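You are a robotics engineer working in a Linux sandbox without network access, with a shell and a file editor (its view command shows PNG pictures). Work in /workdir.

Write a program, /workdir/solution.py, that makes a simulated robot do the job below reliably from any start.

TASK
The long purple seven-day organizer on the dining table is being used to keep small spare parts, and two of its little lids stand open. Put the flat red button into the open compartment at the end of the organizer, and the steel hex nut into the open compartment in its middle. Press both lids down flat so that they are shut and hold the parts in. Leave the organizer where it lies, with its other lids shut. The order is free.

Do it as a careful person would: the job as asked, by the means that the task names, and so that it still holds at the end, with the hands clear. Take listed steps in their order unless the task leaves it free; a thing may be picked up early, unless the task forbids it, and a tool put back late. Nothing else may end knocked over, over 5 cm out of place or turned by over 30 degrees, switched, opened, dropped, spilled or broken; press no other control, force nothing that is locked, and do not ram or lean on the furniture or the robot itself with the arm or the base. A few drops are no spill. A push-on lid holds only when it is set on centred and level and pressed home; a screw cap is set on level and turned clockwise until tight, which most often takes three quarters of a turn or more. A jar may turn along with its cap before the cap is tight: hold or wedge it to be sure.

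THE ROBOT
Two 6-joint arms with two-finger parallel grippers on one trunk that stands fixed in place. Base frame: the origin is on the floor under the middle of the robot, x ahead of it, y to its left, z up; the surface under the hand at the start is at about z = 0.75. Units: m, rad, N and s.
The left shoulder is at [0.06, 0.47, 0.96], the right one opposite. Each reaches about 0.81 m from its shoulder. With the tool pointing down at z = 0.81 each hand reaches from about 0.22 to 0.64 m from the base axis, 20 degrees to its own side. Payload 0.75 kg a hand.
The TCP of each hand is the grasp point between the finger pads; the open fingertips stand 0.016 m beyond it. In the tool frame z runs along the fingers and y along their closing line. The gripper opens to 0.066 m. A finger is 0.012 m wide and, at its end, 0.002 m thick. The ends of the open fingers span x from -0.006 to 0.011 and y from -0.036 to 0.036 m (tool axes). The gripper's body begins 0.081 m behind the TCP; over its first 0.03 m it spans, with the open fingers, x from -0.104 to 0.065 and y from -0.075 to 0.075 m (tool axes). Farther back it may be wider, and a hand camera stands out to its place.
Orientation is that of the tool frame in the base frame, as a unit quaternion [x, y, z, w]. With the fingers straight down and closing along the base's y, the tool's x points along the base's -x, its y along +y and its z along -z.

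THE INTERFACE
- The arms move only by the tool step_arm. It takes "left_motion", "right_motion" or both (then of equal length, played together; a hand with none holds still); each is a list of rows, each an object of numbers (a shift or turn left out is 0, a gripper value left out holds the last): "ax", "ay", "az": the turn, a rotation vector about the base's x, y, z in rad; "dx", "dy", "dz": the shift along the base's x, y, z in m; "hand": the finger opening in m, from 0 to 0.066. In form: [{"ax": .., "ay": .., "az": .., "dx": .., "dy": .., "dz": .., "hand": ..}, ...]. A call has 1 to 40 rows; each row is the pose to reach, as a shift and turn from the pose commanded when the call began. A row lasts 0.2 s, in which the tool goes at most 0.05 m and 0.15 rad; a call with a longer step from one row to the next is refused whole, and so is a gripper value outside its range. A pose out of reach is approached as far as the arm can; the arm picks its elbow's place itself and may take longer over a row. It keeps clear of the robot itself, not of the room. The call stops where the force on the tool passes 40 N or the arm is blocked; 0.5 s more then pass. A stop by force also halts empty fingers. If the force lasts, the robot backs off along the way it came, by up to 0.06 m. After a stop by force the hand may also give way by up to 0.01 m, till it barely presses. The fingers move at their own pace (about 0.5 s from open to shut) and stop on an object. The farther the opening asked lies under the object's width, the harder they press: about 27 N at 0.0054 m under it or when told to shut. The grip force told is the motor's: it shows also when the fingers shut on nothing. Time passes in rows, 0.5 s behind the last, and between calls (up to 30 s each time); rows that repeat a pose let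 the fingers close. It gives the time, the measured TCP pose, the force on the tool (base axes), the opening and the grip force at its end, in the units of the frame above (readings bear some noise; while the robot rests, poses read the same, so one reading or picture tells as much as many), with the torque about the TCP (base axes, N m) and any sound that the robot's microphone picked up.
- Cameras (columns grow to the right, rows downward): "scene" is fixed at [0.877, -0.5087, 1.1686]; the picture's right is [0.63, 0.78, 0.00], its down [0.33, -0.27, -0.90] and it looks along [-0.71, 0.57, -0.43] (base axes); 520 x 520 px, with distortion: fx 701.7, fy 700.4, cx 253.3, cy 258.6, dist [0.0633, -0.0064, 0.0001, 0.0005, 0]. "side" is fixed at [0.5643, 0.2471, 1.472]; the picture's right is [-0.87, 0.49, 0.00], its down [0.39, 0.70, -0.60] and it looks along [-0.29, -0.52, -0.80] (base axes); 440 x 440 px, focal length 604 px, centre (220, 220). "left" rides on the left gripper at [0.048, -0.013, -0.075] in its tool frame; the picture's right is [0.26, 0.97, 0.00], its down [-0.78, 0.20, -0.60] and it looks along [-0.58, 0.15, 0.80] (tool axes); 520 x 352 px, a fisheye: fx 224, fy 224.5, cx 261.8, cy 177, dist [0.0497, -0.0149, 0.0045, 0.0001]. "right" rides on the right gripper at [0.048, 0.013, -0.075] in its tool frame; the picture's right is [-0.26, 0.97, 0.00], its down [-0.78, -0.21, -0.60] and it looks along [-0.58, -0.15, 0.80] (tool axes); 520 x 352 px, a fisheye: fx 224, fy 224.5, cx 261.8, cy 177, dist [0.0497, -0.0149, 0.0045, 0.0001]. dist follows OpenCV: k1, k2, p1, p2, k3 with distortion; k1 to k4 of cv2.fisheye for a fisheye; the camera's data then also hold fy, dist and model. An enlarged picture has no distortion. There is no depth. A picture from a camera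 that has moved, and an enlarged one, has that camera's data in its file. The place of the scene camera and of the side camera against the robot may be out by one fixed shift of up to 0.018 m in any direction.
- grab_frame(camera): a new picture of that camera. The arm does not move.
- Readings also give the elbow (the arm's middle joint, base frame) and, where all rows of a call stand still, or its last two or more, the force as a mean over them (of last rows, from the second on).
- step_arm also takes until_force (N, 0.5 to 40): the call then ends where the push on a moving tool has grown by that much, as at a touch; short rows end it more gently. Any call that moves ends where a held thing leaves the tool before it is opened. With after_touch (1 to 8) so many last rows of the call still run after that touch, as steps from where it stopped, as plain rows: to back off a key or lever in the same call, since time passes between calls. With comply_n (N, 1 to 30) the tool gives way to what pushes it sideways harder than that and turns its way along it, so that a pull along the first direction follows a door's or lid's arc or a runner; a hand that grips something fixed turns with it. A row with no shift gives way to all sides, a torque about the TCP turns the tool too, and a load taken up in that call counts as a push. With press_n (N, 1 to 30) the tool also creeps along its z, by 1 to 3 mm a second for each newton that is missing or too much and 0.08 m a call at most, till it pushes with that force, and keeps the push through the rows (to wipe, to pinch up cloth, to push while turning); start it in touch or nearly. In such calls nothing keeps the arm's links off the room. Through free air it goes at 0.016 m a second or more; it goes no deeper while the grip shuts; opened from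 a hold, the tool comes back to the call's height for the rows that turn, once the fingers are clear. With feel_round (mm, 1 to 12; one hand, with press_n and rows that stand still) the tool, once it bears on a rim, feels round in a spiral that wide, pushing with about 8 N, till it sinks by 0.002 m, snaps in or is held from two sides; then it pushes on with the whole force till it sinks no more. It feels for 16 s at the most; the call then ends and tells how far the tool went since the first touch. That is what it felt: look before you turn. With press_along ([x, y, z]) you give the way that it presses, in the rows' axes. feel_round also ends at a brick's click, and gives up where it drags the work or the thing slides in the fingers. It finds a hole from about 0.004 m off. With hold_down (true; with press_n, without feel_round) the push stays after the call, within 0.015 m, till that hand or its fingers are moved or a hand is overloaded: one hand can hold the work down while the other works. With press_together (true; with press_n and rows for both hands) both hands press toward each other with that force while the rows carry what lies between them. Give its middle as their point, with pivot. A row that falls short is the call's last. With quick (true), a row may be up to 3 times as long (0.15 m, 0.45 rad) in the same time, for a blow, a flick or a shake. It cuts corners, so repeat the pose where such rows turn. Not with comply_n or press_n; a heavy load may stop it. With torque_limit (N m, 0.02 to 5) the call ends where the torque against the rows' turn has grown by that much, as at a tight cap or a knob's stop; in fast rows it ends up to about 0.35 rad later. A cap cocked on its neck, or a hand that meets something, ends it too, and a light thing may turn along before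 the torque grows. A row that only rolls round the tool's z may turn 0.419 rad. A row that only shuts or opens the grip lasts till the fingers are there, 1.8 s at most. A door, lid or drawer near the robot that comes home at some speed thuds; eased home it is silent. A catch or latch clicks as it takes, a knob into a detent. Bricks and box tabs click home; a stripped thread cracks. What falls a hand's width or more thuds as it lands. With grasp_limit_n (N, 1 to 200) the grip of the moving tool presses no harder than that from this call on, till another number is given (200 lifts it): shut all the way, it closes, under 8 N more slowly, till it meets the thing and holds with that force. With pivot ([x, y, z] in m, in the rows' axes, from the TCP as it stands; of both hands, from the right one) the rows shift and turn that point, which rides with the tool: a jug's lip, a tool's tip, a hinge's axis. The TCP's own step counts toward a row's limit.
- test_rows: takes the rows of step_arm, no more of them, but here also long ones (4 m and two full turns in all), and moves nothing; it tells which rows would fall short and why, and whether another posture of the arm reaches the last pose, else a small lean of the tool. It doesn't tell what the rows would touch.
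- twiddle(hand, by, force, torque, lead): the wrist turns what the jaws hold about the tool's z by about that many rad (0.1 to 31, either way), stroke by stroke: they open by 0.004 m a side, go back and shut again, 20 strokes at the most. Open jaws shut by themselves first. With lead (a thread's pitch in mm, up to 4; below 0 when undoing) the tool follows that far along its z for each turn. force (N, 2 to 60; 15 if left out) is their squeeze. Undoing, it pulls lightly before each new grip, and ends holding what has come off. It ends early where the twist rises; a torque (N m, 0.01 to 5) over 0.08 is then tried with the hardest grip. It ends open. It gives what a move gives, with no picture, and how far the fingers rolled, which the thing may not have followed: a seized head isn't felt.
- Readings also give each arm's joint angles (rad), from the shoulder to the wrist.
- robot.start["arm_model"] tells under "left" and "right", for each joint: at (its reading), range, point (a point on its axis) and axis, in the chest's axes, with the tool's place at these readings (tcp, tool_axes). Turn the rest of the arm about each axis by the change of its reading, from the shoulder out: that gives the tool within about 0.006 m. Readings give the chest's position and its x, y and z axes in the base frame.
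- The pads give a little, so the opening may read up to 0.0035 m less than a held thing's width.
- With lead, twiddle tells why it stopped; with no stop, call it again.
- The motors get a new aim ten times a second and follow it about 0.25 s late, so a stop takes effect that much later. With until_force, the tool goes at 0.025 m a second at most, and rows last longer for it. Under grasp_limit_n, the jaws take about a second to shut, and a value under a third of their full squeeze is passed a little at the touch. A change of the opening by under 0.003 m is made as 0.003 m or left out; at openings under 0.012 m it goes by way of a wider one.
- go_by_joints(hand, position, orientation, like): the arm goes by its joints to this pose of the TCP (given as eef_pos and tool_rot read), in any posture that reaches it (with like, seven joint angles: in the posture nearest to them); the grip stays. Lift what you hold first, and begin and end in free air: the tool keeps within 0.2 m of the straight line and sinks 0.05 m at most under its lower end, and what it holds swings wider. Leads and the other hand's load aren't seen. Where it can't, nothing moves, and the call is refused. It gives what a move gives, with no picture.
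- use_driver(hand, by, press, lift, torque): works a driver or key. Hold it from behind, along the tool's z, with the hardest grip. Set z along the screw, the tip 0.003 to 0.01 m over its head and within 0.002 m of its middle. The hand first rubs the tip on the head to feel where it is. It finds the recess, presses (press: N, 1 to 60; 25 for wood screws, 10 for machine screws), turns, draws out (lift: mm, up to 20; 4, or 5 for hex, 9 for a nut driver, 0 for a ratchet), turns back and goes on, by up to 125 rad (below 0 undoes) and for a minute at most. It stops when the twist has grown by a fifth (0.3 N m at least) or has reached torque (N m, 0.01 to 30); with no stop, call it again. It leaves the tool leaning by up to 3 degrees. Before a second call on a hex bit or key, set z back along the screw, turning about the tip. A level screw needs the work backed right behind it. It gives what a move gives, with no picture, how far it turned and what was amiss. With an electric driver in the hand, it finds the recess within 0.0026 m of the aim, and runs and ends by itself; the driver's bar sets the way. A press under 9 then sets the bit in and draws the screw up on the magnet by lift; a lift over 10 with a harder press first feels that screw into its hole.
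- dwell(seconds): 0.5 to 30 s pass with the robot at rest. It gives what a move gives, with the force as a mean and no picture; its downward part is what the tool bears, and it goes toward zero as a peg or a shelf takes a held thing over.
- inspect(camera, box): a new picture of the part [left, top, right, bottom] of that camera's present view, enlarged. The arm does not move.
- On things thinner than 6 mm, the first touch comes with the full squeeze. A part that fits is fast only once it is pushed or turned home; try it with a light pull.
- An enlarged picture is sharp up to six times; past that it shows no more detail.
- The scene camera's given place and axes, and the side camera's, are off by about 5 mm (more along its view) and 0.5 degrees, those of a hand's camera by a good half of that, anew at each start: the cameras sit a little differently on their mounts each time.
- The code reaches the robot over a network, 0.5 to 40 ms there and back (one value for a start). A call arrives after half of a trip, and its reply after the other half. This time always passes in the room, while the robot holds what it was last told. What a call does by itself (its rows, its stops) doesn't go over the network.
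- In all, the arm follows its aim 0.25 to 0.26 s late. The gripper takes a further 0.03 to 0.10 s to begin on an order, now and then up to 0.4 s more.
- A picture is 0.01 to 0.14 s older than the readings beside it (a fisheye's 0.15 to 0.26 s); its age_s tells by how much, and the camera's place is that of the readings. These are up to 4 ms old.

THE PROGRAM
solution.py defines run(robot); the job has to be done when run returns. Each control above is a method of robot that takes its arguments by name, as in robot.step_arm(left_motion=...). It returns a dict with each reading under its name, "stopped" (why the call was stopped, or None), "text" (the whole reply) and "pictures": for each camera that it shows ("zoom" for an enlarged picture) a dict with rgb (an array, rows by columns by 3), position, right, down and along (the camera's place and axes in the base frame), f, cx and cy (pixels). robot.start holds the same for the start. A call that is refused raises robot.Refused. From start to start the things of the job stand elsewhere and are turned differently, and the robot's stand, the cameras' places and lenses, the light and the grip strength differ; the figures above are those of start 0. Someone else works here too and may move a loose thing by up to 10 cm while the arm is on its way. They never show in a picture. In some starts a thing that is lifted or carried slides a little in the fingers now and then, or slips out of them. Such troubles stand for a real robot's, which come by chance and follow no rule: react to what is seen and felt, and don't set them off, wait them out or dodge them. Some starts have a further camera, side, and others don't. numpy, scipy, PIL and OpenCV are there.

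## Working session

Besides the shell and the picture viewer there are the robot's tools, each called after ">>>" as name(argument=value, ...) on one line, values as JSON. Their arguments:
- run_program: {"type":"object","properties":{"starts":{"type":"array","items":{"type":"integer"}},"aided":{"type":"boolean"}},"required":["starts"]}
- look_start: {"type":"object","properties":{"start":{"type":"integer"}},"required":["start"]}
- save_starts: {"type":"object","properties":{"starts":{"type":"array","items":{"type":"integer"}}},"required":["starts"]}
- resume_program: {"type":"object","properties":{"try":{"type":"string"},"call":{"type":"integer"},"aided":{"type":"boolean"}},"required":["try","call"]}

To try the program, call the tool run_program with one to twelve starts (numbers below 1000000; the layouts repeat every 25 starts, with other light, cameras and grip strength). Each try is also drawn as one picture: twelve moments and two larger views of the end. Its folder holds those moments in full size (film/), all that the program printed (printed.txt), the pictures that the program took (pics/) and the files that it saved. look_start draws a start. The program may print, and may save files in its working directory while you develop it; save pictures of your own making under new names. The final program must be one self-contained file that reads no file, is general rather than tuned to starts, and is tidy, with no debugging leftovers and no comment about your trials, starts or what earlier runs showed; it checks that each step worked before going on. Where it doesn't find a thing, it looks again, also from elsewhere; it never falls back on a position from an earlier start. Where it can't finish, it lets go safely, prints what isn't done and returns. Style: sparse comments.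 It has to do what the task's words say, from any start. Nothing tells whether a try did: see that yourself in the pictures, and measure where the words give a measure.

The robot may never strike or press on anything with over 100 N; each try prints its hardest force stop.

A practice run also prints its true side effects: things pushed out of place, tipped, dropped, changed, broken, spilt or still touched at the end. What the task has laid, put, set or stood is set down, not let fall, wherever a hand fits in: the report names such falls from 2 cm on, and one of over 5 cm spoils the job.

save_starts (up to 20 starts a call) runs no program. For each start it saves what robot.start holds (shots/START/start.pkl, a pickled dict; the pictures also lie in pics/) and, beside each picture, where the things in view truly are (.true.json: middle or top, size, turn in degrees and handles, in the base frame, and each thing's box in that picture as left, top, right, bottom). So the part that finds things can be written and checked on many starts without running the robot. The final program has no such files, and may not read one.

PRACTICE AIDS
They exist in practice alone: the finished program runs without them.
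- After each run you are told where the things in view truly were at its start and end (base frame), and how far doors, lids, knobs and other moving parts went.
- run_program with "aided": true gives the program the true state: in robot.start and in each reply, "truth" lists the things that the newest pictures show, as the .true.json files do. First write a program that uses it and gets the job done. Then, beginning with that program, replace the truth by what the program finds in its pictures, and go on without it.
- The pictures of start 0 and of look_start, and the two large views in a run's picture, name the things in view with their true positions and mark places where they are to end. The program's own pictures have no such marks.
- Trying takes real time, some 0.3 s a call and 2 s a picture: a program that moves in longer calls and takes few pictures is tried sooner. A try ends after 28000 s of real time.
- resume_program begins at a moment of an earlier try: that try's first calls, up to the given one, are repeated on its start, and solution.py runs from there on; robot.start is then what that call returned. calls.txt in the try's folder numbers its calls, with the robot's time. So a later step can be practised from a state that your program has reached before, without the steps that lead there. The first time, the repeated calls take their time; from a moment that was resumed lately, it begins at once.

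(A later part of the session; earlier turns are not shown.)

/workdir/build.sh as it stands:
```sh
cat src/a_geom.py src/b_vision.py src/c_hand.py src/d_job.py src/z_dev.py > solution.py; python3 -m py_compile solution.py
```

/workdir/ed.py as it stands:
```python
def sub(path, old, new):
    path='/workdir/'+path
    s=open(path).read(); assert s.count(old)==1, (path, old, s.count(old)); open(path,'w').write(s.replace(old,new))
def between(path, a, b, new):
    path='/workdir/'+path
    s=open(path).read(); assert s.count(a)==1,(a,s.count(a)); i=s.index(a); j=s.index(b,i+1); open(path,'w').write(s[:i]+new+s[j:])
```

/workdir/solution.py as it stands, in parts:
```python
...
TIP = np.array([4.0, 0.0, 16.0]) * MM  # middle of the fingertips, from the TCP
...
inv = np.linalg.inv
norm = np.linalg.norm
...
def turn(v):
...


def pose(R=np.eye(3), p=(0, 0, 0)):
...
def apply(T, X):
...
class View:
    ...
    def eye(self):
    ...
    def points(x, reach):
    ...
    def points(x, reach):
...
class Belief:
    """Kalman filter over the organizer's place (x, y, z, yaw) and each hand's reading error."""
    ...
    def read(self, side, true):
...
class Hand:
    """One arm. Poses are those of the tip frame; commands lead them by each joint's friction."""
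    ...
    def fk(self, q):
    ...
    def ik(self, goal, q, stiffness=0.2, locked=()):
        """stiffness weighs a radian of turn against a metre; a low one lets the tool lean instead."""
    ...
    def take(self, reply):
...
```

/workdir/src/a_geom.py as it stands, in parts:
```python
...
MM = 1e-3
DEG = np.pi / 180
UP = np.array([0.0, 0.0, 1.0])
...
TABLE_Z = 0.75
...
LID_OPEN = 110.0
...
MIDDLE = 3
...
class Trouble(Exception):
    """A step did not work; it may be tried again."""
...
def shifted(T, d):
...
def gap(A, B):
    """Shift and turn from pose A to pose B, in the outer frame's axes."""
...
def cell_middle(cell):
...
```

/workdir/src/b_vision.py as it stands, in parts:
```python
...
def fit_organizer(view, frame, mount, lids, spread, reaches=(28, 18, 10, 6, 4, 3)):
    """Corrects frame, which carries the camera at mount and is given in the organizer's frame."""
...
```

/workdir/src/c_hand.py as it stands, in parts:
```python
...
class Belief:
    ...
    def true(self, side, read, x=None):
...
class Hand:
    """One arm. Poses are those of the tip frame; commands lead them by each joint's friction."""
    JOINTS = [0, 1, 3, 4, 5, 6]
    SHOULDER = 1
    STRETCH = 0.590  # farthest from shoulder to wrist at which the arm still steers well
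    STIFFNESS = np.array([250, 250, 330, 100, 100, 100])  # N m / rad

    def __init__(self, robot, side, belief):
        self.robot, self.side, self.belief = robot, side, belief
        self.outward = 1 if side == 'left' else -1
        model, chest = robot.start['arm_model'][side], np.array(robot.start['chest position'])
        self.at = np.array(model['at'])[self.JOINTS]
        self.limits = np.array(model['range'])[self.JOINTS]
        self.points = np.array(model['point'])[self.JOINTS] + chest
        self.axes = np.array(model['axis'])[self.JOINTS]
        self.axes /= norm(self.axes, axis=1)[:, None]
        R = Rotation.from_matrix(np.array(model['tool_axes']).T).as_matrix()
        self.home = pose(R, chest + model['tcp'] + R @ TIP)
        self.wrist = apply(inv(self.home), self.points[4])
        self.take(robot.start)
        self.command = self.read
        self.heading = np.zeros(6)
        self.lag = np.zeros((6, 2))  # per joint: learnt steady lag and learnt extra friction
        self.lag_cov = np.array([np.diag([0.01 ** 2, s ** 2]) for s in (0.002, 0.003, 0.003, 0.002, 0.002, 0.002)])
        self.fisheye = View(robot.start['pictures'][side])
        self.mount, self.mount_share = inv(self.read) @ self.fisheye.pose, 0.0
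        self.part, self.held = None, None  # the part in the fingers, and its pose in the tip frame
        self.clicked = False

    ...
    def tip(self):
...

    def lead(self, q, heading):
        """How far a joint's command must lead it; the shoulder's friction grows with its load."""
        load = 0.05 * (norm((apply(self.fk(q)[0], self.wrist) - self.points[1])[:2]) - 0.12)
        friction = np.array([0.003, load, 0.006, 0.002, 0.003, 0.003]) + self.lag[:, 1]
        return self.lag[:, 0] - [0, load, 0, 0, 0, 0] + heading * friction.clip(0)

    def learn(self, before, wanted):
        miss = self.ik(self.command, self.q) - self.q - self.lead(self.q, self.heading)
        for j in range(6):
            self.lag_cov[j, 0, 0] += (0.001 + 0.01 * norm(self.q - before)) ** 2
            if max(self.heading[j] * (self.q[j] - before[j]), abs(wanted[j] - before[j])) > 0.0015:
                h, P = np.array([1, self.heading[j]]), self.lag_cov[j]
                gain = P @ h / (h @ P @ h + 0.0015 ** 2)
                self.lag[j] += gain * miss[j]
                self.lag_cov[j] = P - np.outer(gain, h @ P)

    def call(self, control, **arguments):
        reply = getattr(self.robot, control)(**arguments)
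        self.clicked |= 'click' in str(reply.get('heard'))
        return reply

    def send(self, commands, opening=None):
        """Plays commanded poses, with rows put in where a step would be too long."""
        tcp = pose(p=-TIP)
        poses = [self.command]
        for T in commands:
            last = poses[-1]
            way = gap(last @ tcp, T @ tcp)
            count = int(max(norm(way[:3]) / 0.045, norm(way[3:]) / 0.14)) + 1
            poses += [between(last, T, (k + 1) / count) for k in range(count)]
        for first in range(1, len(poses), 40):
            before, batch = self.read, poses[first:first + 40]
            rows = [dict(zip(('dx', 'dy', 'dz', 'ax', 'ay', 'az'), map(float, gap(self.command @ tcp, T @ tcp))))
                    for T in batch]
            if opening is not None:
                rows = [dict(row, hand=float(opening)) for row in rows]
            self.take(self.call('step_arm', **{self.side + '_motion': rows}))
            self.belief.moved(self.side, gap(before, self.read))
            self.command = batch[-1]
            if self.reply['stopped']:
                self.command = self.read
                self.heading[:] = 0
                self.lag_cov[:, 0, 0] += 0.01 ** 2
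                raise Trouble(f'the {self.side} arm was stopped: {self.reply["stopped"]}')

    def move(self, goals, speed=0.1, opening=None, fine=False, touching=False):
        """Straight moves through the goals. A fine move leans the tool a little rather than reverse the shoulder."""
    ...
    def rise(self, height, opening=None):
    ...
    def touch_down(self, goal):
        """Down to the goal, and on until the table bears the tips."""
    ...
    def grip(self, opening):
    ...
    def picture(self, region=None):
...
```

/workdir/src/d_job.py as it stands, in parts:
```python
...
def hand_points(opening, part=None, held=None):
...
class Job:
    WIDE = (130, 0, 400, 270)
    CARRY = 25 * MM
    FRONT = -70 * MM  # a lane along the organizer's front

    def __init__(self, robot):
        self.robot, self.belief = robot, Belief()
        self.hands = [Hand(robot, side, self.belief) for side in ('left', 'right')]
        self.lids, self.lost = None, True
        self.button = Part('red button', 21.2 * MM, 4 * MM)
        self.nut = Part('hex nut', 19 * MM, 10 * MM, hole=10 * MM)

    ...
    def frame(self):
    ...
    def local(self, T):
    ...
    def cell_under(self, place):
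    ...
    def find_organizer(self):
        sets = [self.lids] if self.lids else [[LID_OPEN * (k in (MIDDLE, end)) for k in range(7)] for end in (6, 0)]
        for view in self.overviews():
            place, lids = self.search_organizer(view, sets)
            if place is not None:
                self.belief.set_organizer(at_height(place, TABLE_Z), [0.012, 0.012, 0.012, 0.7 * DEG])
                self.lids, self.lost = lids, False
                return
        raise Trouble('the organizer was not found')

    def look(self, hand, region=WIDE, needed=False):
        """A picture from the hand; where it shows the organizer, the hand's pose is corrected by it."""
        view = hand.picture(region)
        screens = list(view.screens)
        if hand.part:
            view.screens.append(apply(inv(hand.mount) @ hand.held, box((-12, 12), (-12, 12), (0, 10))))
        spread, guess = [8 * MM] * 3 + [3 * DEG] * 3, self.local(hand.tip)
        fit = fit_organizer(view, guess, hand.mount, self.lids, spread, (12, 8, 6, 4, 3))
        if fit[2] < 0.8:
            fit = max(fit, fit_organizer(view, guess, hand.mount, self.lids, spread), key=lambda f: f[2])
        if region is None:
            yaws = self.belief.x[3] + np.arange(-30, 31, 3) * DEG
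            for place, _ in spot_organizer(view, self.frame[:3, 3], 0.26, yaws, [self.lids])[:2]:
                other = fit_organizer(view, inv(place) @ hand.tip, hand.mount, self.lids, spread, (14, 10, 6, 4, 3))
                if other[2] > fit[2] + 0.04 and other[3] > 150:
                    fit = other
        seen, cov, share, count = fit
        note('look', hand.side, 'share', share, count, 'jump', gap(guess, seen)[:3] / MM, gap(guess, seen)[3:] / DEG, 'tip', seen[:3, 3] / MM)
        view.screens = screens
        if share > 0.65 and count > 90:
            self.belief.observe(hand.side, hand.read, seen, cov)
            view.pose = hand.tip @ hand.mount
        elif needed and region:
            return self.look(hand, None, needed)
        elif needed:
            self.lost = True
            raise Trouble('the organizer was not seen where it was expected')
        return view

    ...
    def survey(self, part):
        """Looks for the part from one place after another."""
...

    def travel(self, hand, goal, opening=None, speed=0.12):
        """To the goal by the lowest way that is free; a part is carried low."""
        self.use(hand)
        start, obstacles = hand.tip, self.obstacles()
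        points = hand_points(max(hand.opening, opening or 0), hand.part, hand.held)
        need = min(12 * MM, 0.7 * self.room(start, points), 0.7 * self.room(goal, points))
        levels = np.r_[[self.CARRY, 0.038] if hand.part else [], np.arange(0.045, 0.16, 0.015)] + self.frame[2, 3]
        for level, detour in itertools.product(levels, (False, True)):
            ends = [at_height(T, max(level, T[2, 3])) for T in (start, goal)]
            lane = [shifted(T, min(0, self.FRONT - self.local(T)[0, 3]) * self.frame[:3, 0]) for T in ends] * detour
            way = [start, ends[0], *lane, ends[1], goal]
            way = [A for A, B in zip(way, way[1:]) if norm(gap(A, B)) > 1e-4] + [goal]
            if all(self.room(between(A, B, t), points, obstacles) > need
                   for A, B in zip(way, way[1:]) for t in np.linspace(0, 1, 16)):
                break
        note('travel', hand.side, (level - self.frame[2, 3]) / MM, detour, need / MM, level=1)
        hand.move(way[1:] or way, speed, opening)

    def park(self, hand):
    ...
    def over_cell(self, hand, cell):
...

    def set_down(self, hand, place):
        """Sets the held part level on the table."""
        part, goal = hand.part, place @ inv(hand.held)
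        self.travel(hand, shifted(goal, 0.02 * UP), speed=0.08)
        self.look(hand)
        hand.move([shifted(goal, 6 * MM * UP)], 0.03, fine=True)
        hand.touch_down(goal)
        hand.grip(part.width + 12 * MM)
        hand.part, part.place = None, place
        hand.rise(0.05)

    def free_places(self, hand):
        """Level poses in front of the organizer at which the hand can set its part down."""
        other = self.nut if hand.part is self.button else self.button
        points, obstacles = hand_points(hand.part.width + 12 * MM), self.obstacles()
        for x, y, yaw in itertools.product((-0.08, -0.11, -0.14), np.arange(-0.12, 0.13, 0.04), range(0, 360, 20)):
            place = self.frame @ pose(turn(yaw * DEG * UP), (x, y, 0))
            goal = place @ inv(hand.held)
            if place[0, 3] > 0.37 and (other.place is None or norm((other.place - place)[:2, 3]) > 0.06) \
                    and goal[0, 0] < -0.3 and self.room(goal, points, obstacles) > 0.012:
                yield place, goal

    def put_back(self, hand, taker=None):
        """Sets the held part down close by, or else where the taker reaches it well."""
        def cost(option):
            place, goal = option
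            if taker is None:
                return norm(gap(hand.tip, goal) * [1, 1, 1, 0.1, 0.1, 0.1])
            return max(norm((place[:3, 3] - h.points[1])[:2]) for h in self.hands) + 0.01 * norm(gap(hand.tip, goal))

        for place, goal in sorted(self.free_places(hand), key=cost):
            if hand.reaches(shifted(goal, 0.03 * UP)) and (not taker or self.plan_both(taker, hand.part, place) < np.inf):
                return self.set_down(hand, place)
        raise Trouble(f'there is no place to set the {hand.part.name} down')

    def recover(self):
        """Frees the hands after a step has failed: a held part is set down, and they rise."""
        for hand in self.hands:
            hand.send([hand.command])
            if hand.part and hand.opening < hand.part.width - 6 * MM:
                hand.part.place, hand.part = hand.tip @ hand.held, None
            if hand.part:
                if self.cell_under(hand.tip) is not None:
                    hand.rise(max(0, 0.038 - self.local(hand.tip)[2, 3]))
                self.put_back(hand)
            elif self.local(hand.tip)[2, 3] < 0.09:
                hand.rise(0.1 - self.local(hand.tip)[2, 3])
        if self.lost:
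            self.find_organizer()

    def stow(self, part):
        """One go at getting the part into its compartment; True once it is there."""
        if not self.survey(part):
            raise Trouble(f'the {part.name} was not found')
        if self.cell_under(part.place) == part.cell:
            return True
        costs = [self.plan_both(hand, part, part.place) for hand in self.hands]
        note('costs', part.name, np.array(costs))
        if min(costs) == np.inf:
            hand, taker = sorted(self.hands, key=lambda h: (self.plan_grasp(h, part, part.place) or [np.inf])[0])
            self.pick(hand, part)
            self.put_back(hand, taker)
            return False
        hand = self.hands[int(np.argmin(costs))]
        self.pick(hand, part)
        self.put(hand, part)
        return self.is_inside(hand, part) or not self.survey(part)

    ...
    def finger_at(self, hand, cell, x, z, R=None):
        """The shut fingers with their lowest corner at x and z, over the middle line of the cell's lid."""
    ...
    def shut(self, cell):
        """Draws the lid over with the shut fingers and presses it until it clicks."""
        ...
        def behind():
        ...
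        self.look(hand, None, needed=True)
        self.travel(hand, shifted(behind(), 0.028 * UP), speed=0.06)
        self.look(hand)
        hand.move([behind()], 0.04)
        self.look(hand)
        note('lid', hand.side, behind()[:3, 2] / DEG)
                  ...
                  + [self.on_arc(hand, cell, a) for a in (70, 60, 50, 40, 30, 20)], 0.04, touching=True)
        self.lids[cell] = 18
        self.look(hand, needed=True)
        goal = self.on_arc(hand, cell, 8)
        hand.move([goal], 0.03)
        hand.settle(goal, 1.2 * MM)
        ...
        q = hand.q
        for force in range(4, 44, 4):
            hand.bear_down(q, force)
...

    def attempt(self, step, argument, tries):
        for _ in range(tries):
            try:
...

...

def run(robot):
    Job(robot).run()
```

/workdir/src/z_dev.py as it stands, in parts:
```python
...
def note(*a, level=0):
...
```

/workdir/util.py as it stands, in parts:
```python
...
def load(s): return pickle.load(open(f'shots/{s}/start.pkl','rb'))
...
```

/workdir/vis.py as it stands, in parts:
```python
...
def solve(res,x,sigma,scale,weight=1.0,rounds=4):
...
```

```bash
cd /workdir && cat > an9.py <<'EOF'
# offline test of lag filters on logged moves
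import glob,pickle,sys,os
from solution import *
np.set_printoptions(precision=1,suppress=True,linewidth=200)
def collect(d):
    st,C=pickle.load(open(d+'/log.pkl','rb'))
    notes=open(d+'/notes.txt').read().split('\n')
    moves={int(l.split(']')[0].split('[')[1]) for l in notes if '] move' in l}
    class R: start=st
    H={s:Hand(R,s,Belief()) for s in('left','right')}; tcp=pose(p=-TIP); out=[]
    for h in H.values(): h.command=h.read; h.anchor=h.q.copy()
    for i,(n,k,r) in enumerate(C):
        if n!='step_arm': continue
        (s,rows),=[(a[:-7],b) for a,b in k.items() if a.endswith('_motion')]; h=H[s]; c0=h.command@tcp; q0=h.q; qc=h.ik(h.command,h.q); qc0=qc
        for w in rows:
            h.command=pose(turn([w['ax'],w['ay'],w['az']])@c0[:3,:3],c0[:3,3]+[w['dx'],w['dy'],w['dz']])@inv(tcp); qc=h.ik(h.command,qc)
            t=np.abs(qc-h.anchor)>0.002; h.heading[t]=np.sign(qc-h.anchor)[t]; h.anchor[t]=qc[t]
        h.take(r)
        T,J=h.fk(h.q); Rm=T[:3,:3]; B=np.zeros((6,6)); B[:3,:3]=np.eye(3); B[3:,3:]=Rm; B[:3,3:]=np.cross(Rm.T,Rm@TIP).T
        lid=(h.opening<0.003 and h.read[2,3]<0.83)
        out.append(dict(run=d[5:],i=i+1,side=s,q=h.q,dq=h.q-q0,dc=qc-qc0,head=h.heading.copy(),lag=qc-h.q,r=norm((apply(h.read,h.wrist)-h.points[1])[:2]),J=J,G=-np.linalg.solve(J,B),free=(i+1 in moves) and h.read[2,3]>0.764 and not lid,open=h.opening,z=h.read[2,3]))
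    return out
if not os.path.exists('lag9.pkl'):
    pickle.dump([e for p in('007','008') for d in sorted(glob.glob(f'runs/{p}*')) for e in collect(d)],open('lag9.pkl','wb'))
D=pickle.load(open('lag9.pkl','rb'))
def run(old=False,q0=.001,q1=.01,rn=.0015,s0=.01,sf=(2,3,3,2,2,2),sd=(3,3,3,5,5,3),d0=True,verbose=False,fr=(2,22.5,7,2,2.5,2.5),stv=(0,-27,-6.5,0,0,0)):
    E=[]
    for key in sorted({(e['run'],e['side']) for e in D}):
        x=np.zeros(18); P=np.diag(np.square(np.r_[[s0]*6,np.array(sf)*1e-3,np.array(sd)*1e-3*(not old)]))
        if d0 and not old: x[12:]=np.array([0,0,6,13 if key[1]=='left' else -9.5,-15.5,0])*1e-3
        for e in D:
            if (e['run'],e['side'])!=key or not e['free']: continue
            if old: load=.05*(e['r']-.12); prior=-np.array([0,load,0,0,0,0])+e['head']*[.003,load,.006,.002,.003,.003]
            else: g=np.array([1,e['r']/.55,1,1,1,1]); prior=(np.array(stv)+e['head']*fr)*g*1e-3
            H=np.hstack([np.eye(6),np.diag(e['head']),e['G']]); miss=e['lag']-prior-H@x
            used=(e['head']*e['dq']>.0015)|(np.abs(e['dc'])>.03)
            P[:6,:6]+=np.eye(6)*(q0+q1*norm(e['dq']))**2
            E.append((norm(e['dq']),e['J'][:3]@(miss*used),miss*used,e))
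            H=H[used]; K=P@H.T@inv(H@P@H.T+np.diag(np.square(np.ones(6)*rn))[used][:,used]); x=x+K@miss[used]; P=P-K@H@P
    L=np.array([e[1] for e in E if e[0]>.25])*1e3; S=np.array([e[1] for e in E if e[0]<=.25])*1e3
    if verbose:
        for e in E:
            if norm(e[1])>.006: print(e[3]['run'],e[3]['i'],e[3]['side'],round(e[0],2),e[1]*1e3,e[2]*1e3,e[3]['head'],e[3]['dq']*1e3)
    return f'long n{len(L)} rms{np.sqrt((L**2).mean(0))} max{np.abs(L).max(0)} short n{len(S)} rms{np.sqrt((S**2).mean(0))} max{np.abs(S).max(0)}'
if __name__=='__main__':
    print('old',run(True))
    print('new',run())
    for q0,q1 in((.001,.003),(.0005,.002),(.0005,.001),(.001,.001),(.002,.002)):
        for rn in(.0015,.003): print(q0,q1,rn,run(q0=q0,q1=q1,rn=rn,s0=.003))
EOF
python3 an9.py
```

```text
old long n111 rms[3.  2.2 4.3] max[ 9.4  7.2 14.1] short n108 rms[1.6 1.8 2.8] max[ 8.4  8.1 10.5]
new long n111 rms[2.1 1.5 3. ] max[7.7 4.5 9.2] short n108 rms[1.3 1.3 2.2] max[3.9 4.8 7.9]
0.001 0.003 0.0015 long n111 rms[1.7 1.3 2.5] max[5.5 3.4 6.6] short n108 rms[1.3 1.3 2.3] max[4.2 4.4 9. ]
0.001 0.003 0.003 long n111 rms[1.6 1.2 2.3] max[5.2 3.2 6.6] short n108 rms[1.2 1.2 2. ] max[3.9 3.3 7.3]
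0.0005 0.002 0.0015 long n111 rms[1.7 1.3 2.4] max[4.9 3.3 6.6] short n108 rms[1.2 1.3 2.2] max[4.4 4.3 8.5]
0.0005 0.002 0.003 long n111 rms[1.5 1.2 2.2] max[4.5 3.2 6.6] short n108 rms[1.1 1.1 2. ] max[3.8 3.3 6.5]
0.0005 0.001 0.0015 long n111 rms[1.6 1.2 2.2] max[5.  3.3 6.6] short n108 rms[1.2 1.2 2.1] max[4.4 3.7 7.9]
0.0005 0.001 0.003 long n111 rms[1.4 1.2 2.1] max[4.2 3.3 6.6] short n108 rms[1.1 1.1 1.9] max[3.5 3.3 5.9]
0.001 0.001 0.0015 long n111 rms[1.6 1.3 2.4] max[5.3 3.2 6.6] short n108 rms[1.2 1.3 2.2] max[4.  3.7 8.1]
0.001 0.001 0.003 long n111 rms[1.5 1.2 2.1] max[4.9 3.2 6.6] short n108 rms[1.1 1.1 1.9] max[3.5 3.3 6.2]
0.002 0.002 0.0015 long n111 rms[1.8 1.3 2.6] max[6.5 3.2 6.9] short n108 rms[1.3 1.3 2.3] max[3.7 3.5 8.8]
0.002 0.002 0.003 long n111 rms[1.6 1.2 2.3] max[5.9 3.2 6.6] short n108 rms[1.2 1.2 2. ] max[3.6 3.2 7.2]
```

```bash
cd /workdir && cat > an10.py <<'EOF'
from an9 import *
kw=dict(q0=.0002,q1=.0005,rn=np.array([2,3,4,2,4,3])*1e-3,s0=.003)
print(run(**kw))
print('nod0',run(**dict(kw,d0=False,sd=(5,5,8,15,15,5))))
print('rn4',run(**dict(kw,rn=.004)))
for fr in((2,22.5,5,2,2.5,2.5),(2,22.5,9,2,2.5,2.5),(2,20,7,2,2.5,2.5),(2,25,7,2,2.5,2.5),(1,22.5,7,1,1,1)): print(fr,run(**dict(kw,fr=fr)))
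# residual regression
F=[e for e in D if e['free']]
for j in range(6):
    A=[];b=[]
    for e in F:
        if e['head'][j]*e['dq'][j]>.004:
            d=np.array([0,0,6,13 if e['side']=='left' else -9.5,-15.5,0])*1e-3
            g=e['r']/.55
            A.append(np.r_[1,g-1,e['head'][j],e['head'][j]*(g-1),e['head'][j]*min(abs(e['dq'][j]),.1)*10,np.delete(e['head'],j)]); b.append((e['lag'][j]-e['G'][j]@d)*1e3)
    A=np.array(A);b=np.array(b); x=np.linalg.lstsq(A,b,rcond=None)[0]; print(j,len(b),x,np.std(b-A@x).round(1))
EOF
python3 an10.py
```

```text
long n111 rms[1.3 1.1 2. ] max[4.  3.3 6.6] short n108 rms[1.  1.  1.8] max[3.  3.  4.8]
nod0 long n111 rms[1.3 1.1 3.3] max[ 3.5  3.  12.5] short n108 rms[1.  1.  1.8] max[3.1 3.1 4.8]
rn4 long n111 rms[1.3 1.1 1.9] max[4.  3.5 6.6] short n108 rms[1.  1.  1.8] max[2.8 2.8 5.1]
(2, 22.5, 5, 2, 2.5, 2.5) long n111 rms[1.3 1.1 2.1] max[3.7 3.  7.1] short n108 rms[1.  1.  1.8] max[3.  2.9 4.9]
(2, 22.5, 9, 2, 2.5, 2.5) long n111 rms[1.4 1.2 1.9] max[4.3 3.9 6. ] short n108 rms[1.1 1.1 1.8] max[3.  3.1 4.8]
(2, 20, 7, 2, 2.5, 2.5) long n111 rms[1.3 1.1 1.9] max[4.1 3.4 6.2] short n108 rms[1.  1.  1.7] max[3.  2.9 4.9]
(2, 25, 7, 2, 2.5, 2.5) long n111 rms[1.3 1.1 2.1] max[3.9 3.2 6.9] short n108 rms[1.  1.1 1.9] max[3.  3.2 5.3]
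(1, 22.5, 7, 1, 1, 1) long n111 rms[1.4 1.1 2. ] max[4.1 3.2 6.6] short n108 rms[1.1 1.  1.8] max[3.1 3.1 4.8]
0 135 [ 0.3 -2.3  1.4  1.5  1.1  0.4  0.4 -0.4  0.1  0.2] 2.8
1 196 [-27.9 -34.4  20.8  22.2   3.3   0.    0.9   0.2  -0.3   0.8] 5.5
2 194 [ -5.    5.    3.6 -12.7   0.5  -0.2  -3.3  -0.6  -1.5  -0.6] 9.0
3 114 [-0.3  3.7  0.7  6.   6.7  0.3 -0.3  0.4 -0.2 -0.2] 4.8
4 181 [-2.6 -3.4  3.2 -7.4  1.   0.2  1.7  0.7  0.1  0.5] 6.7
5 156 [ 0.3 -4.2 -0.1  6.2  3.2 -0.1  0.2 -0.  -0.7  0.3] 4.9
```

```bash
cd /workdir && python3 summ.py 007 008 && grep -h "bear" runs/008_start14/notes.txt runs/008_start3/notes.txt | cut -c1-220 && cat shots/0/pics/*scene.true.json | head -c 1800
```

```text
007_start0 Fmax 32 share min 0.69 n<.7 2 held min 0.93 m1.0 [39]down[0.7,0.5,2.3] [44]down[0.3,0.3,2.3] [49]down[0.7,-1.1,2.5] at[4.8,0.2,13.7] click16 F21 [102]down[1.9,0.8,-0.9] at[1.3,-0.1,10.1] click12 F14
007_start7 Fmax 38 share min 0.36 n<.7 2 held min 0.88 m0.983 [18]down[-0.3,-0.7,3.6] [23]down[0.3,-0.2,3.4] [28]down[0.7,-0.3,3.5] at[1.9,-0.2,12.9] click24 F23 m1.0 [98]down[2.0,3.2,-0.1] [101]down[-0.9,0.9,-0.1] [132]down[0.2,0.4,-0.6] at[5.1,-1.0,15.2]
008_start14 Fmax 34 share min 0.62 n<.7 1 held min 0.93 m0.978 [17]down[-1.0,-0.1,-0.1] at[-0.2,0.4,12.7] click8 F22 m1.0 [91]down[-1.7,-0.0,-0.6] [124]down[0.5,-0.7,-0.5] at[4.3,-1.7,13.3] click12 F19
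008_start2 Fmax 34 share min 0.77 n<.7 0 held min 0.98 m1.0 [16]down[0.0,-0.9,-0.7] at[1.5,0.3,15.7] click16 F25 [75]down[-1.2,-0.2,-0.5] at[1.5,-0.6,10.0] click20 F18
008_start3 Fmax 33 share min 0.60 n<.7 1 held min 1.00 m1.0 [21]down[0.8,1.4,-0.9] at[1.2,0.3,13.4] click12 F21 [76]down[0.5,-0.1,-1.1] at[1.5,-0.5,10.4] click20 F21
008_start4 Fmax 36 share min 0.60 n<.7 1 held min 0.98 m1.0 m1.0 [36]down[-0.5,-0.6,0.4] at[2.1,-0.3,12.4] click8 F24 [97]down[-1.9,-0.7,-0.6] at[1.6,0.6,11.4] click12 F17
[16] bear 3 dq [0.6 -1.2 3. -1.8 -4.5 2. ] lag [6.7 29.1 -21.8 -5.2 11.9 4. ] off [0.1 -0. -0.1] [12.1, -8.7, 11.3] [0.56, 0.35, 0.05] False
[55] bear 4 dq [0.3 1.1 5. 0.1 -7.6 0. ] lag [3.2 32.2 -46.4 -3.4 34.5 2.4] off [-0.1 -0.1 -2.1] [7.2, -4.2, 6.3] [0.08, 0.18, -0.04] False
[56] bear 8 dq [1.5 4.1 3.6 -3.2 -2.5 3. ] lag [2. 38.5 -41.4 -0.8 29.7 -0.6] off [-1.2 0.5 -3.5] [-17.4, 9.9, 8.4] [-0.18, -0.34, 0.0] True
[90] bear 3 dq [-0.1 -1.7 3.4 -0.1 -4.2 -0. ] lag [13.5 26. 1.2 -33.8 -15.9 29.2] off [-0.1 -0.1 -0. ] [8.1, 5.2, 9.3] [-0.19, 0.54, -0.12] False
[99] bear 3 dq [-0.1 0.4 -0.6 -0. 1.2 -0. ] lag [7.1 26. -17.1 -21.1 1. 13.2] off [-0. -0.2 -0.1] [-1.4, -2.0, 7.2] [-0.1, 0.16, -0.05] False
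[123] bear 3 dq [-3.4 0.4 1.1 11.2 -6. -9. ] lag [4. 26.6 -30.9 -22.2 16.8 17.2] off [0.8 -0.7 -0.1] [6.6, -8.0, 10.4] [0.3, 0.11, 0.0] True
[162] bear 4 dq [0.7 -0.8 6.2 -3.4 -6.4 4. ] lag [2.5 47.8 -72.4 -0.6 54.7 -0.1] off [0. 0.3 -1.4] [22.4, -18.0, 8.4] [0.22, 0.4, -0.07] False
[163] bear 8 dq [1. 1.6 0.6 -3.3 2.8 2. ] lag [2.1 55.7 -62.5 -1.4 47.6 1.9] off [-0.8 0.7 -1.5] [-17.2, 15.1, 9.7] [-0.27, -0.27, 0.04] False
[164] bear 12 dq [2.3 2.9 4.1 -6.9 2.6 7. ] lag [0.9 64.7 -61.7 1.6 50.1 -3.2] off [-1.8 1.3 -3.5] [10.1, -8.0, 14.0] [0.21, 0.34, -0.02] True
[20] bear 3 dq [0.1 -0.2 0.6 0. -5.4 -0. ] lag [4. 23.6 -17.2 -6. 15.1 7.2] off [0.6 0.8 -0. ] [1.8, 1.7, 8.1] [-0.24, 0.07, -0.05] False
[58] bear 4 dq [-1. -1.9 6.7 3.6 -7.3 -4. ] lag [-4.2 37.3 -26.3 8. 22.6 -3.9] off [-0.3 -0.1 -0.8] [7.8, 8.3, 12.1] [-0.33, 0.3, 0.01] False
[59] bear 8 dq [-0.9 -1.1 6.4 3.7 -7.1 -2. ] lag [-4.3 45.1 -22.7 7.7 22.3 -5.9] off [-0.5 -0.1 -1.1] [-6.2, -7.6, 12.4] [0.38, -0.17, 0.01] False
[60] bear 12 dq [-0.7 3.7 5.2 3.7 -5.5 -4. ] lag [-4.5 48.8 -18.2 7.3 20.9 -4. ] off [-1.1 -0.6 -3.4] [-9.9, -10.4, 15.1] [0.2, -0.29, 0.05] True
[75] bear 3 dq [0.3 0. -0.1 -1.9 -0.1 0. ] lag [-2.8 31.3 -16.5 9. 7.9 -5.8] off [0.1 -0.1 -0. ] [3.4, 0.0, 10.3] [-0.33, 0.37, -0.06] True
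[114] bear 4 dq [0. -0.1 1.4 0. -2.7 -0. ] lag [1. 30. -22.3 6.6 16.2 -6.4] off [0. 0. -0.3] [5.7, 1.6, 10.9] [-0.18, 0.49, 0.01] False
[115] bear 8 dq [0.7 0.3 1.5 -1.7 -2.8 0. ] lag [0.4 37.1 -19.4 8.1 16.3 -6.4] off [-0. -0. -0.5] [-2.2, -2.8, 11.9] [-0.06, 0.05, 0.04] False
[116] bear 12 dq [-0. 1.2 1.2 -0. -2.5 -0. ] lag [1.1 43.7 -16.2 6.1 16.1 -6.4] off [-0.1 -0.1 -0.8] [-0.2, -1.3, 14.9] [-0.1, -0.01, 0.1] False
[117] bear 16 dq [0.7 1.7 1.7 -1.7 -4.4 -0. ] lag [0.3 50.6 -13.7 7.5 18. -6.4] off [-0. -0. -1.2] [5.5, 2.2, 20.4] [-0.19, 0.5, 0.03] False
[118] bear 20 dq [0.8 4.7 3.3 -1.7 -8.7 0. ] lag [0.3 55. -12.3 7.2 22.3 -6.4] off [-0.3 -0.1 -3. ] [6.5, 2.4, 20.0] [-0.2, 0.37, 0.08] True
{"time_s": 0.0, "things": [{"name": "lost button", "centre": [0.388, -0.019, 0.752], "size": [0.022, 0.022, 0.004], "yaw": -87.0, "tilt": 0, "foot_top_z": [0.75, 0.754], "box": [306, 318, 326, 329]}, {"name": "sunday cell of the evening pill organizer", "top": [0.51, -0.047, 0.752], "size": [0.03, 0.038], "yaw": -90.0}, {"name": "hex nut", "centre": [0.375, -0.257, 0.755], "size": [0.019, 0.022, 0.01], "yaw": 26.0, "tilt": 0, "foot_top_z": [0.75, 0.76], "box": [111, 387, 136, 409]}, {"name": "wednesday cell of the evening pill organizer", "top": [0.51, -0.155, 0.752], "size": [0.03, 0.038], "yaw": -90.0}, {"name": "sunday lid of the evening pill organizer", "centre": [0.545, -0.047, 0.802], "handles": [[0.553, -0.047, 0.826]], "moves": "turns", "axis": [0.0, 1.0, 0.0], "pivot": [0.534, -0.047, 0.775], "now": 110.0, "shut_open": [0.0, 110.0], "box": [391, 326, 440, 381]}, {"name": "wednesday lid of the evening pill organizer", "centre": [0.545, -0.155, 0.802], "handles": [[0.553, -0.155, 0.826]], "moves": "turns", "axis": [0.0, 1.0, 0.0], "pivot": [0.534, -0.155, 0.775], "now": 110.0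, "shut_open": [0.0, 110.0], "box": [306, 369, 356, 429]}, {"name": "saturday lid of the evening pill organizer", "centre": [0.505, -0.263, 0.776], "handles": [[0.48, -0.263, 0.776]], "moves": "turns", "axis": [0.0, 1.0, 0.0], "pivot": [0.534, -0.263, 0.775], "now": -0.0, "shut_open": [0.0, 110.0], "box": [159, 428, 236, 487]}, {"name": "friday lid of the evening pill organizer", "centre": [0.505, -0.227, 0.776], "handles": [[0.48, -0.227, 0.776]], "moves": "turns", "axis": [0.0, 1.0, 0.0], "pivot": [0.534, -0.227, 0.775], "now": -0.0, "shut_open": [0.0, 110.0], "box": [196, 410, 271, 465]}, {"name": "thursday lid of the evening pill organizer", "centre": [0.505, -0.191, 0.776], "handles": [[
```

```bash
cd /workdir && python3 - <<'EOF'
import json,glob
from util import *
for s in (0,3,7,11):
    names={}
    for f in glob.glob(f'shots/{s}/pics/*.true.json'):
        for t in json.load(open(f))['things']:
            if ' of the ' not in t['name']: names[t['name']]=(t.get('centre') or t.get('top'),t.get('size'))
    print(s,names,list(load(s)['pictures']))
print({s:'side' in load(s)['pictures'] for s in range(15)})
EOF
```

```text
0 {'lost button': ([0.388, -0.019, 0.752], [0.022, 0.022, 0.004]), 'hex nut': ([0.375, -0.257, 0.755], [0.019, 0.022, 0.01]), 'evening pill organizer': ([0.51, -0.155, 0.762], [0.255, 0.048, 0.024]), 'fork': ([0.5, -0.435, 0.752], [0.19, 0.024, 0.004]), 'bunch of keys': ([0.62, 0.25, 0.753], [0.07, 0.064, 0.007]), 'apple': ([0.703, -0.122, 0.788], [0.074, 0.072, 0.066])} ['scene', 'right', 'left', 'side']
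3 {'lost button': ([0.346, -0.078, 0.752], [0.022, 0.022, 0.004]), 'hex nut': ([0.39, -0.288, 0.755], [0.019, 0.022, 0.01]), 'evening pill organizer': ([0.46, -0.207, 0.762], [0.255, 0.048, 0.024]), 'fork': ([0.45, -0.487, 0.752], [0.19, 0.024, 0.004]), 'apple': ([0.71, -0.19, 0.782], [0.074, 0.072, 0.066]), 'fruit bowl': ([0.7, -0.15, 0.788], [0.28, 0.273, 0.077])} ['scene', 'right', 'left', 'side']
7 {'lost button': ([0.49, 0.097, 0.752], [0.022, 0.022, 0.004]), 'hex nut': ([0.479, -0.152, 0.755], [0.019, 0.022, 0.01]), 'fork': ([0.55, -0.235, 0.752], [0.19, 0.024, 0.004]), 'evening pill organizer': ([0.56, 0.045, 0.762], [0.255, 0.048, 0.024])} ['scene', 'right', 'left', 'side']
11 {'lost button': ([0.435, -0.015, 0.752], [0.022, 0.022, 0.004]), 'hex nut': ([0.44, -0.266, 0.755], [0.019, 0.022, 0.01]), 'evening pill organizer': ([0.499, -0.09, 0.762], [0.255, 0.048, 0.024]), 'fork': ([0.489, -0.37, 0.752], [0.19, 0.024, 0.004]), 'bunch of keys': ([0.67, 0.25, 0.753], [0.07, 0.064, 0.007])} ['scene', 'right', 'left', 'side']
{0: True, 1: True, 2: True, 3: True, 4: True, 5: True, 6: True, 7: True, 8: True, 9: True, 10: True, 11: True, 12: True, 13: True, 14: True}
```

View /workdir/start0/pics/000_side.png

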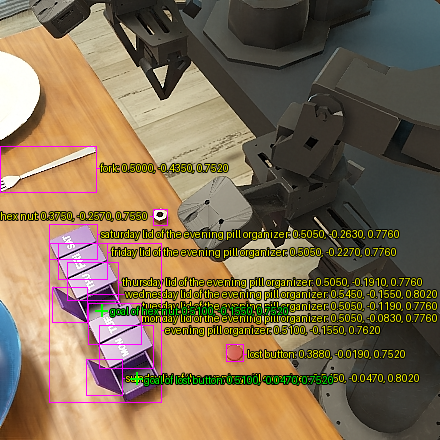

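```bash
cd /workdir && cp -r src src_v2 && cat > /tmp/e1.py <<'EOF'
import sys; sys.path.insert(0,'/workdir')
from ed import *
H='src/c_hand.py'; D='src/d_job.py'
between(H,"        self.command = self.read\n        self.heading = np.zeros(6)","        self.fisheye",
'''        self.heading = np.zeros(6)
        self.sag, self.friction = np.zeros(6), np.zeros(6)  # learnt per joint, beyond SAG and FRICTION
        self.lag_cov = np.diag(np.square([0.003] * 12 + [3 * MM] * 3 + [0.005] * 3))
        self.command = self.fk(self.q + 0.7 * self.lead(self.q, self.heading))[0]
''')
sub(H,"    STIFFNESS = np.array([250, 250, 330, 100, 100, 100])  # N m / rad\n",
'''    STIFFNESS = np.array([250, 250, 330, 100, 100, 100])  # N m / rad
    SAG = np.array([0, -0.027, -0.0065, 0, 0, 0])  # rad
    FRICTION = np.array([0.002, 0.021, 0.007, 0.002, 0.0025, 0.0025])  # rad
''')
between(H,"    def lead(self","    def call(self",
'''    def lead(self, q, heading):
        """How far a joint's command must lead it; the shoulder's share grows with its load."""
        load = np.ones(6)
        load[self.SHOULDER] = norm((apply(self.fk(q)[0], self.wrist) - self.points[1])[:2]) / 0.55
        return load * self.SAG + self.sag + heading * (load * self.FRICTION + self.friction).clip(0)

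    def learn(self, before, wanted):
        """Kalman step on the joints' sag and friction, and on the commanded pose, which no reading tells."""
        self.lag_cov[:6, :6] += np.eye(6) * (0.0002 + 0.0005 * norm(self.q - before)) ** 2
        went = (self.heading * (self.q - before) > 0.0015) | (np.abs(wanted - before) > 0.0015)
        miss = self.ik(self.command, self.q) - self.q - self.lead(self.q, self.heading)
        to_joints = inv(self.fk(self.q)[1])
        H = np.c_[np.eye(6), np.diag(self.heading), -to_joints[:, :3], -to_joints[:, 3:] @ self.read[:3, :3]][went]
        gain = self.lag_cov @ H.T @ inv(H @ self.lag_cov @ H.T + np.eye(len(H)) * 0.0035 ** 2)
        sag, friction, offset = (gain @ miss[went]).reshape(3, 6)
        self.sag, self.friction = self.sag + sag, self.friction + friction
        self.command = shifted(self.command @ pose(turn(offset[3:])), offset[:3])
        self.lag_cov -= gain @ H @ self.lag_cov
        note('learn', offset / MM, self.sag / MM, self.friction / MM, level=2)

''')
sub(H,"                self.lag_cov[:, 0, 0] += 0.01 ** 2\n","                self.lag_cov[12:, 12:] += np.diag(np.square([0.015] * 3 + [0.04] * 3))\n")

sub(D,"        if share > 0.65 and count > 90:\n","        if share > (0.55 if norm(gap(guess, seen)[:3]) < 4 * MM else 0.65) and count > 90:\n")
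between(D,"    def set_down(self","    def free_places(",
'''    def set_down(self, hand, goal):
        """Sets the held part on the table, the tips at goal."""
        part = hand.part
        self.travel(hand, shifted(goal, 0.02 * UP), speed=0.08)
        self.look(hand)
        hand.move([shifted(goal, 6 * MM * UP)], 0.03, fine=True)
        hand.touch_down(goal)
        hand.grip(part.width + 12 * MM)
        hand.part, part.place = None, hand.tip @ hand.held
        hand.rise(0.05)

''')
between(D,"                return self.set_down(hand, place)","    def stow(self",
'''                return self.set_down(hand, goal)
        if taker:
            raise Trouble(f'there is no place to hand the {hand.part.name} over')
        goal = self.in_lane(hand.tip)
        lowest = apply(goal, hand_points(hand.opening, hand.part, hand.held))[:, 2].min()
        self.set_down(hand, shifted(goal, (self.frame[2, 3] - lowest) * UP))

    def recover(self):
        """Frees the hands after a step has failed: a held part is set down, and they rise."""
        for hand in self.hands:
            hand.grip(None)
            if hand.part and hand.opening < hand.part.width - 6 * MM:
                hand.part.place, hand.part = hand.tip @ hand.held, None
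            if hand.part:
                if self.cell_under(hand.tip) is not None:
                    hand.rise(max(0, 0.038 - self.local(hand.tip)[2, 3]))
                self.put_back(hand)
            elif hand.tip[2, 3] < TABLE_Z + 0.09:
                hand.rise(TABLE_Z + 0.1 - hand.tip[2, 3])

''')
sub(D,"            lane = [shifted(T, min(0, self.FRONT - self.local(T)[0, 3]) * self.frame[:3, 0]) for T in ends] * detour\n",
      "            lane = [self.in_lane(T) for T in ends] * detour\n")
sub(D,"    def travel(self",'''    def in_lane(self, T):
        return shifted(T, min(0, self.FRONT - self.local(T)[0, 3]) * self.frame[:3, 0])

    def travel(self''')
between(D,"    def attempt(self","def run(robot)",
'''    def attempt(self, step, tries):
        """Repeats a step until it reports success; after a trouble the hands are freed first."""
        for _ in range(tries):
            try:
                if self.troubled:
                    self.recover()
                    self.troubled = False
                if step():
                    return True
            except (Trouble, self.robot.Refused) as trouble:
                print('Trouble:', trouble)
                self.troubled = True
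        return False

    def withdraw(self):
        for hand in self.hands:
            self.park(hand)
        return True

    def run(self):
        if self.attempt(self.find_organizer, 2):
            self.nut.cell, self.button.cell = MIDDLE, 6 if self.lids[6] else 0
            for part in (self.button, self.nut):
                if not self.attempt(lambda: self.stow(part), 10):
                    print(f'Not done: the {part.name} is not in its compartment, and the lid is left open.')
                elif not self.attempt(lambda: self.shut(part.cell), 4):
                    print(f'Not done: the lid over the {part.name} has not clicked shut.')
        else:
            print('Not done: the organizer was not found, and nothing was put in.')
        if not self.attempt(self.withdraw, 4):
            print('Not done: the hands are not clear.')


''')
sub(D,"        self.lids, self.lost = None, True\n","        self.lids, self.lost, self.troubled = None, True, False\n")
sub(D,"                self.lids, self.lost = lids, False\n                return\n","                self.lids, self.lost = lids, False\n                return True\n")
sub(D,'''        if not self.survey(part):
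            raise Trouble(f'the {part.name} was not found')''','''        if self.lost:
            self.find_organizer()
        if not self.survey(part):
            raise Trouble(f'the {part.name} was not found')''')
EOF
python3 /tmp/e1.py && grep -n "def shut" -A22 src/d_job.py
```

```text
496:    def shut(self, cell):
497-        """Draws the lid over with the shut fingers and presses it until it clicks."""
498-        hand = min(self.hands, key=lambda h: norm(apply(self.frame, cell_middle(cell)) - h.points[1]))
499-        self.lids[cell] = LID_OPEN
500-        hand.clicked = False
501-        points = hand_points(0)
502-
503-        def behind():
504-            for x in np.arange(0.046, 0.08, 0.002):
505-                T = self.finger_at(hand, cell, x, 0.066)
506-                if self.room(T, points, [planes(lid(cell, LID_OPEN))]) > 7 * MM:
507-                    break
508-            return T
509-
510-        self.travel(hand, self.over_cell(hand, cell), 0.0)
511-        self.look(hand, None, needed=True)
512-        self.travel(hand, shifted(behind(), 0.028 * UP), speed=0.06)
513-        self.look(hand)
514-        hand.move([behind()], 0.04)
515-        self.look(hand)
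516-        note('lid', hand.side, behind()[:3, 2] / DEG)
517-        hand.move([self.finger_at(hand, cell, self.local(hand.tip)[0, 3] - 0.036, 0.073)]
518-                  + [self.on_arc(hand, cell, a) for a in (70, 60, 50, 40, 30, 20)], 0.04, touching=True)
```

```bash
cd /workdir && cat > /tmp/e2.py <<'EOF'
import sys; sys.path.insert(0,'/workdir')
from ed import *
H='src/c_hand.py'; D='src/d_job.py'
between(D,"    def shut(self","        def behind():",
'''    def gauge_lid(self, hand, cell):
        """Finds how far open a failed go has left the lid."""
        view = hand.picture(self.WIDE)

        def share(angle):
            self.lids[cell] = angle
            return fit_organizer(view, self.local(hand.tip), hand.mount, self.lids, self.SPREAD)[2]

        self.lids[cell] = max((5, 25, 45, 65, 85, LID_OPEN), key=share)

    def shut(self, cell):
        """Draws the lid over with the shut fingers and presses it until it clicks."""
        if any(hand.clicked for hand in self.hands):
            return True
        if self.lost:
            self.find_organizer()
        hand = min(self.hands, key=lambda h: norm(apply(self.frame, cell_middle(cell)) - h.points[1]))
        points = hand_points(0)

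''')
sub(D,"        self.travel(hand, self.over_cell(hand, cell), 0.0)\n","        self.travel(hand, self.over_cell(hand, cell), 0.0)\n        if self.lids[cell] != LID_OPEN:\n            self.gauge_lid(hand, cell)\n")
sub(D,"        self.lids[cell] = 18\n","")
sub(D,"        hand.move([self.finger_at(hand, cell, self.local","        self.lids[cell] = 18\n        hand.move([self.finger_at(hand, cell, self.local")
sub(D,"        spread, guess = [8 * MM] * 3 + [3 * DEG] * 3, self.local(hand.tip)\n","        spread, guess = self.SPREAD, self.local(hand.tip)\n")
sub(D,"    CARRY = 25 * MM\n","    SPREAD = [8 * MM] * 3 + [3 * DEG] * 3\n    CARRY = 25 * MM\n")
sub(D,"                elif not self.attempt(lambda: self.shut(part.cell), 4):\n","""                    continue
                for hand in self.hands:
                    hand.clicked = False
                if not self.attempt(lambda: self.shut(part.cell), 4):
""")
sub(D,"range(4, 44, 4)","range(4, 60, 4)")
EOF
python3 /tmp/e2.py && sh build.sh && (for c in none far near box slip slide; do python3 fake.py 2 $c > /tmp/f_$c.txt 2>&1 & done; wait; tail -n 3 /tmp/f_*.txt | cut -c1-400); nproc
```

```text
Still running in the background as job /tmp/bash_jobs.1000/b15108d5e9cf (pid 2723).
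```

```bash
nproc; uptime; ps aux | grep fake | head; tail -n 3 /tmp/f_*.txt | cut -c1-400
```

```text
2
 00:35:06 up  1:39,  0 users,  load average: 15.15, 13.24, 7.49
agent     2882  0.0  0.0   4320  2684 ?        S    00:35   0:00 grep fake
==> /tmp/f_box.txt <==

==> /tmp/f_far.txt <==

==> /tmp/f_near.txt <==

==> /tmp/f_none.txt <==

==> /tmp/f_slide.txt <==

==> /tmp/f_slip.txt <==
```

```bash
kill -- -$(cat /tmp/bash_jobs.1000/b15108d5e9cf/pid); cd /workdir; export OMP_NUM_THREADS=1 OPENBLAS_NUM_THREADS=1; (timeout 500 python3 fake.py 2 none > /tmp/f_none.txt 2>&1 & timeout 500 python3 fake.py 2 slip > /tmp/f_slip.txt 2>&1 & wait); tail -n 12 /tmp/f_none.txt /tmp/f_slip.txt | cut -c1-500
```

```text
==> /tmp/f_none.txt <==
Trouble: the red button was not found
Trouble: the red button was not found
Trouble: the red button was not found
Trouble: the red button was not found
Trouble: the red button was not found
Trouble: the red button was not found
Trouble: the red button was not found
Trouble: the red button was not found
Trouble: the red button was not found
Trouble: the red button was not found
Not done: the red button is not in its compartment, and the lid is left open.
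2 none END {'nut': array([1.6, 0. , 2. ]), 'button': array([-115.,  157.,    0.])} [0, 110] {3} 198 98s ['nut falls 7 to [1.6 0. ]']

==> /tmp/f_slip.txt <==
Trouble: the red button was not found
Trouble: the red button was not found
Trouble: the red button was not found
Trouble: the red button was not found
Trouble: the red button was not found
Trouble: the red button was not found
Trouble: the red button was not found
Trouble: the red button was not found
Not done: the red button is not in its compartment, and the lid is left open.
Trouble: the right arm was stopped: the held thing left the tool
Trouble: the right arm was stopped: the held thing left the tool
2 slip END {'nut': array([ 1.5, -3.5,  2. ]), 'button': array([-115.,  157.,    0.])} [0, 110] {3} 217 106s ['nut falls 37 to [-34.7  -0. ]', 'event slip call 335', 'nut falls 41 to [ 1.5 -3.5]', 'event slip call 368']
```

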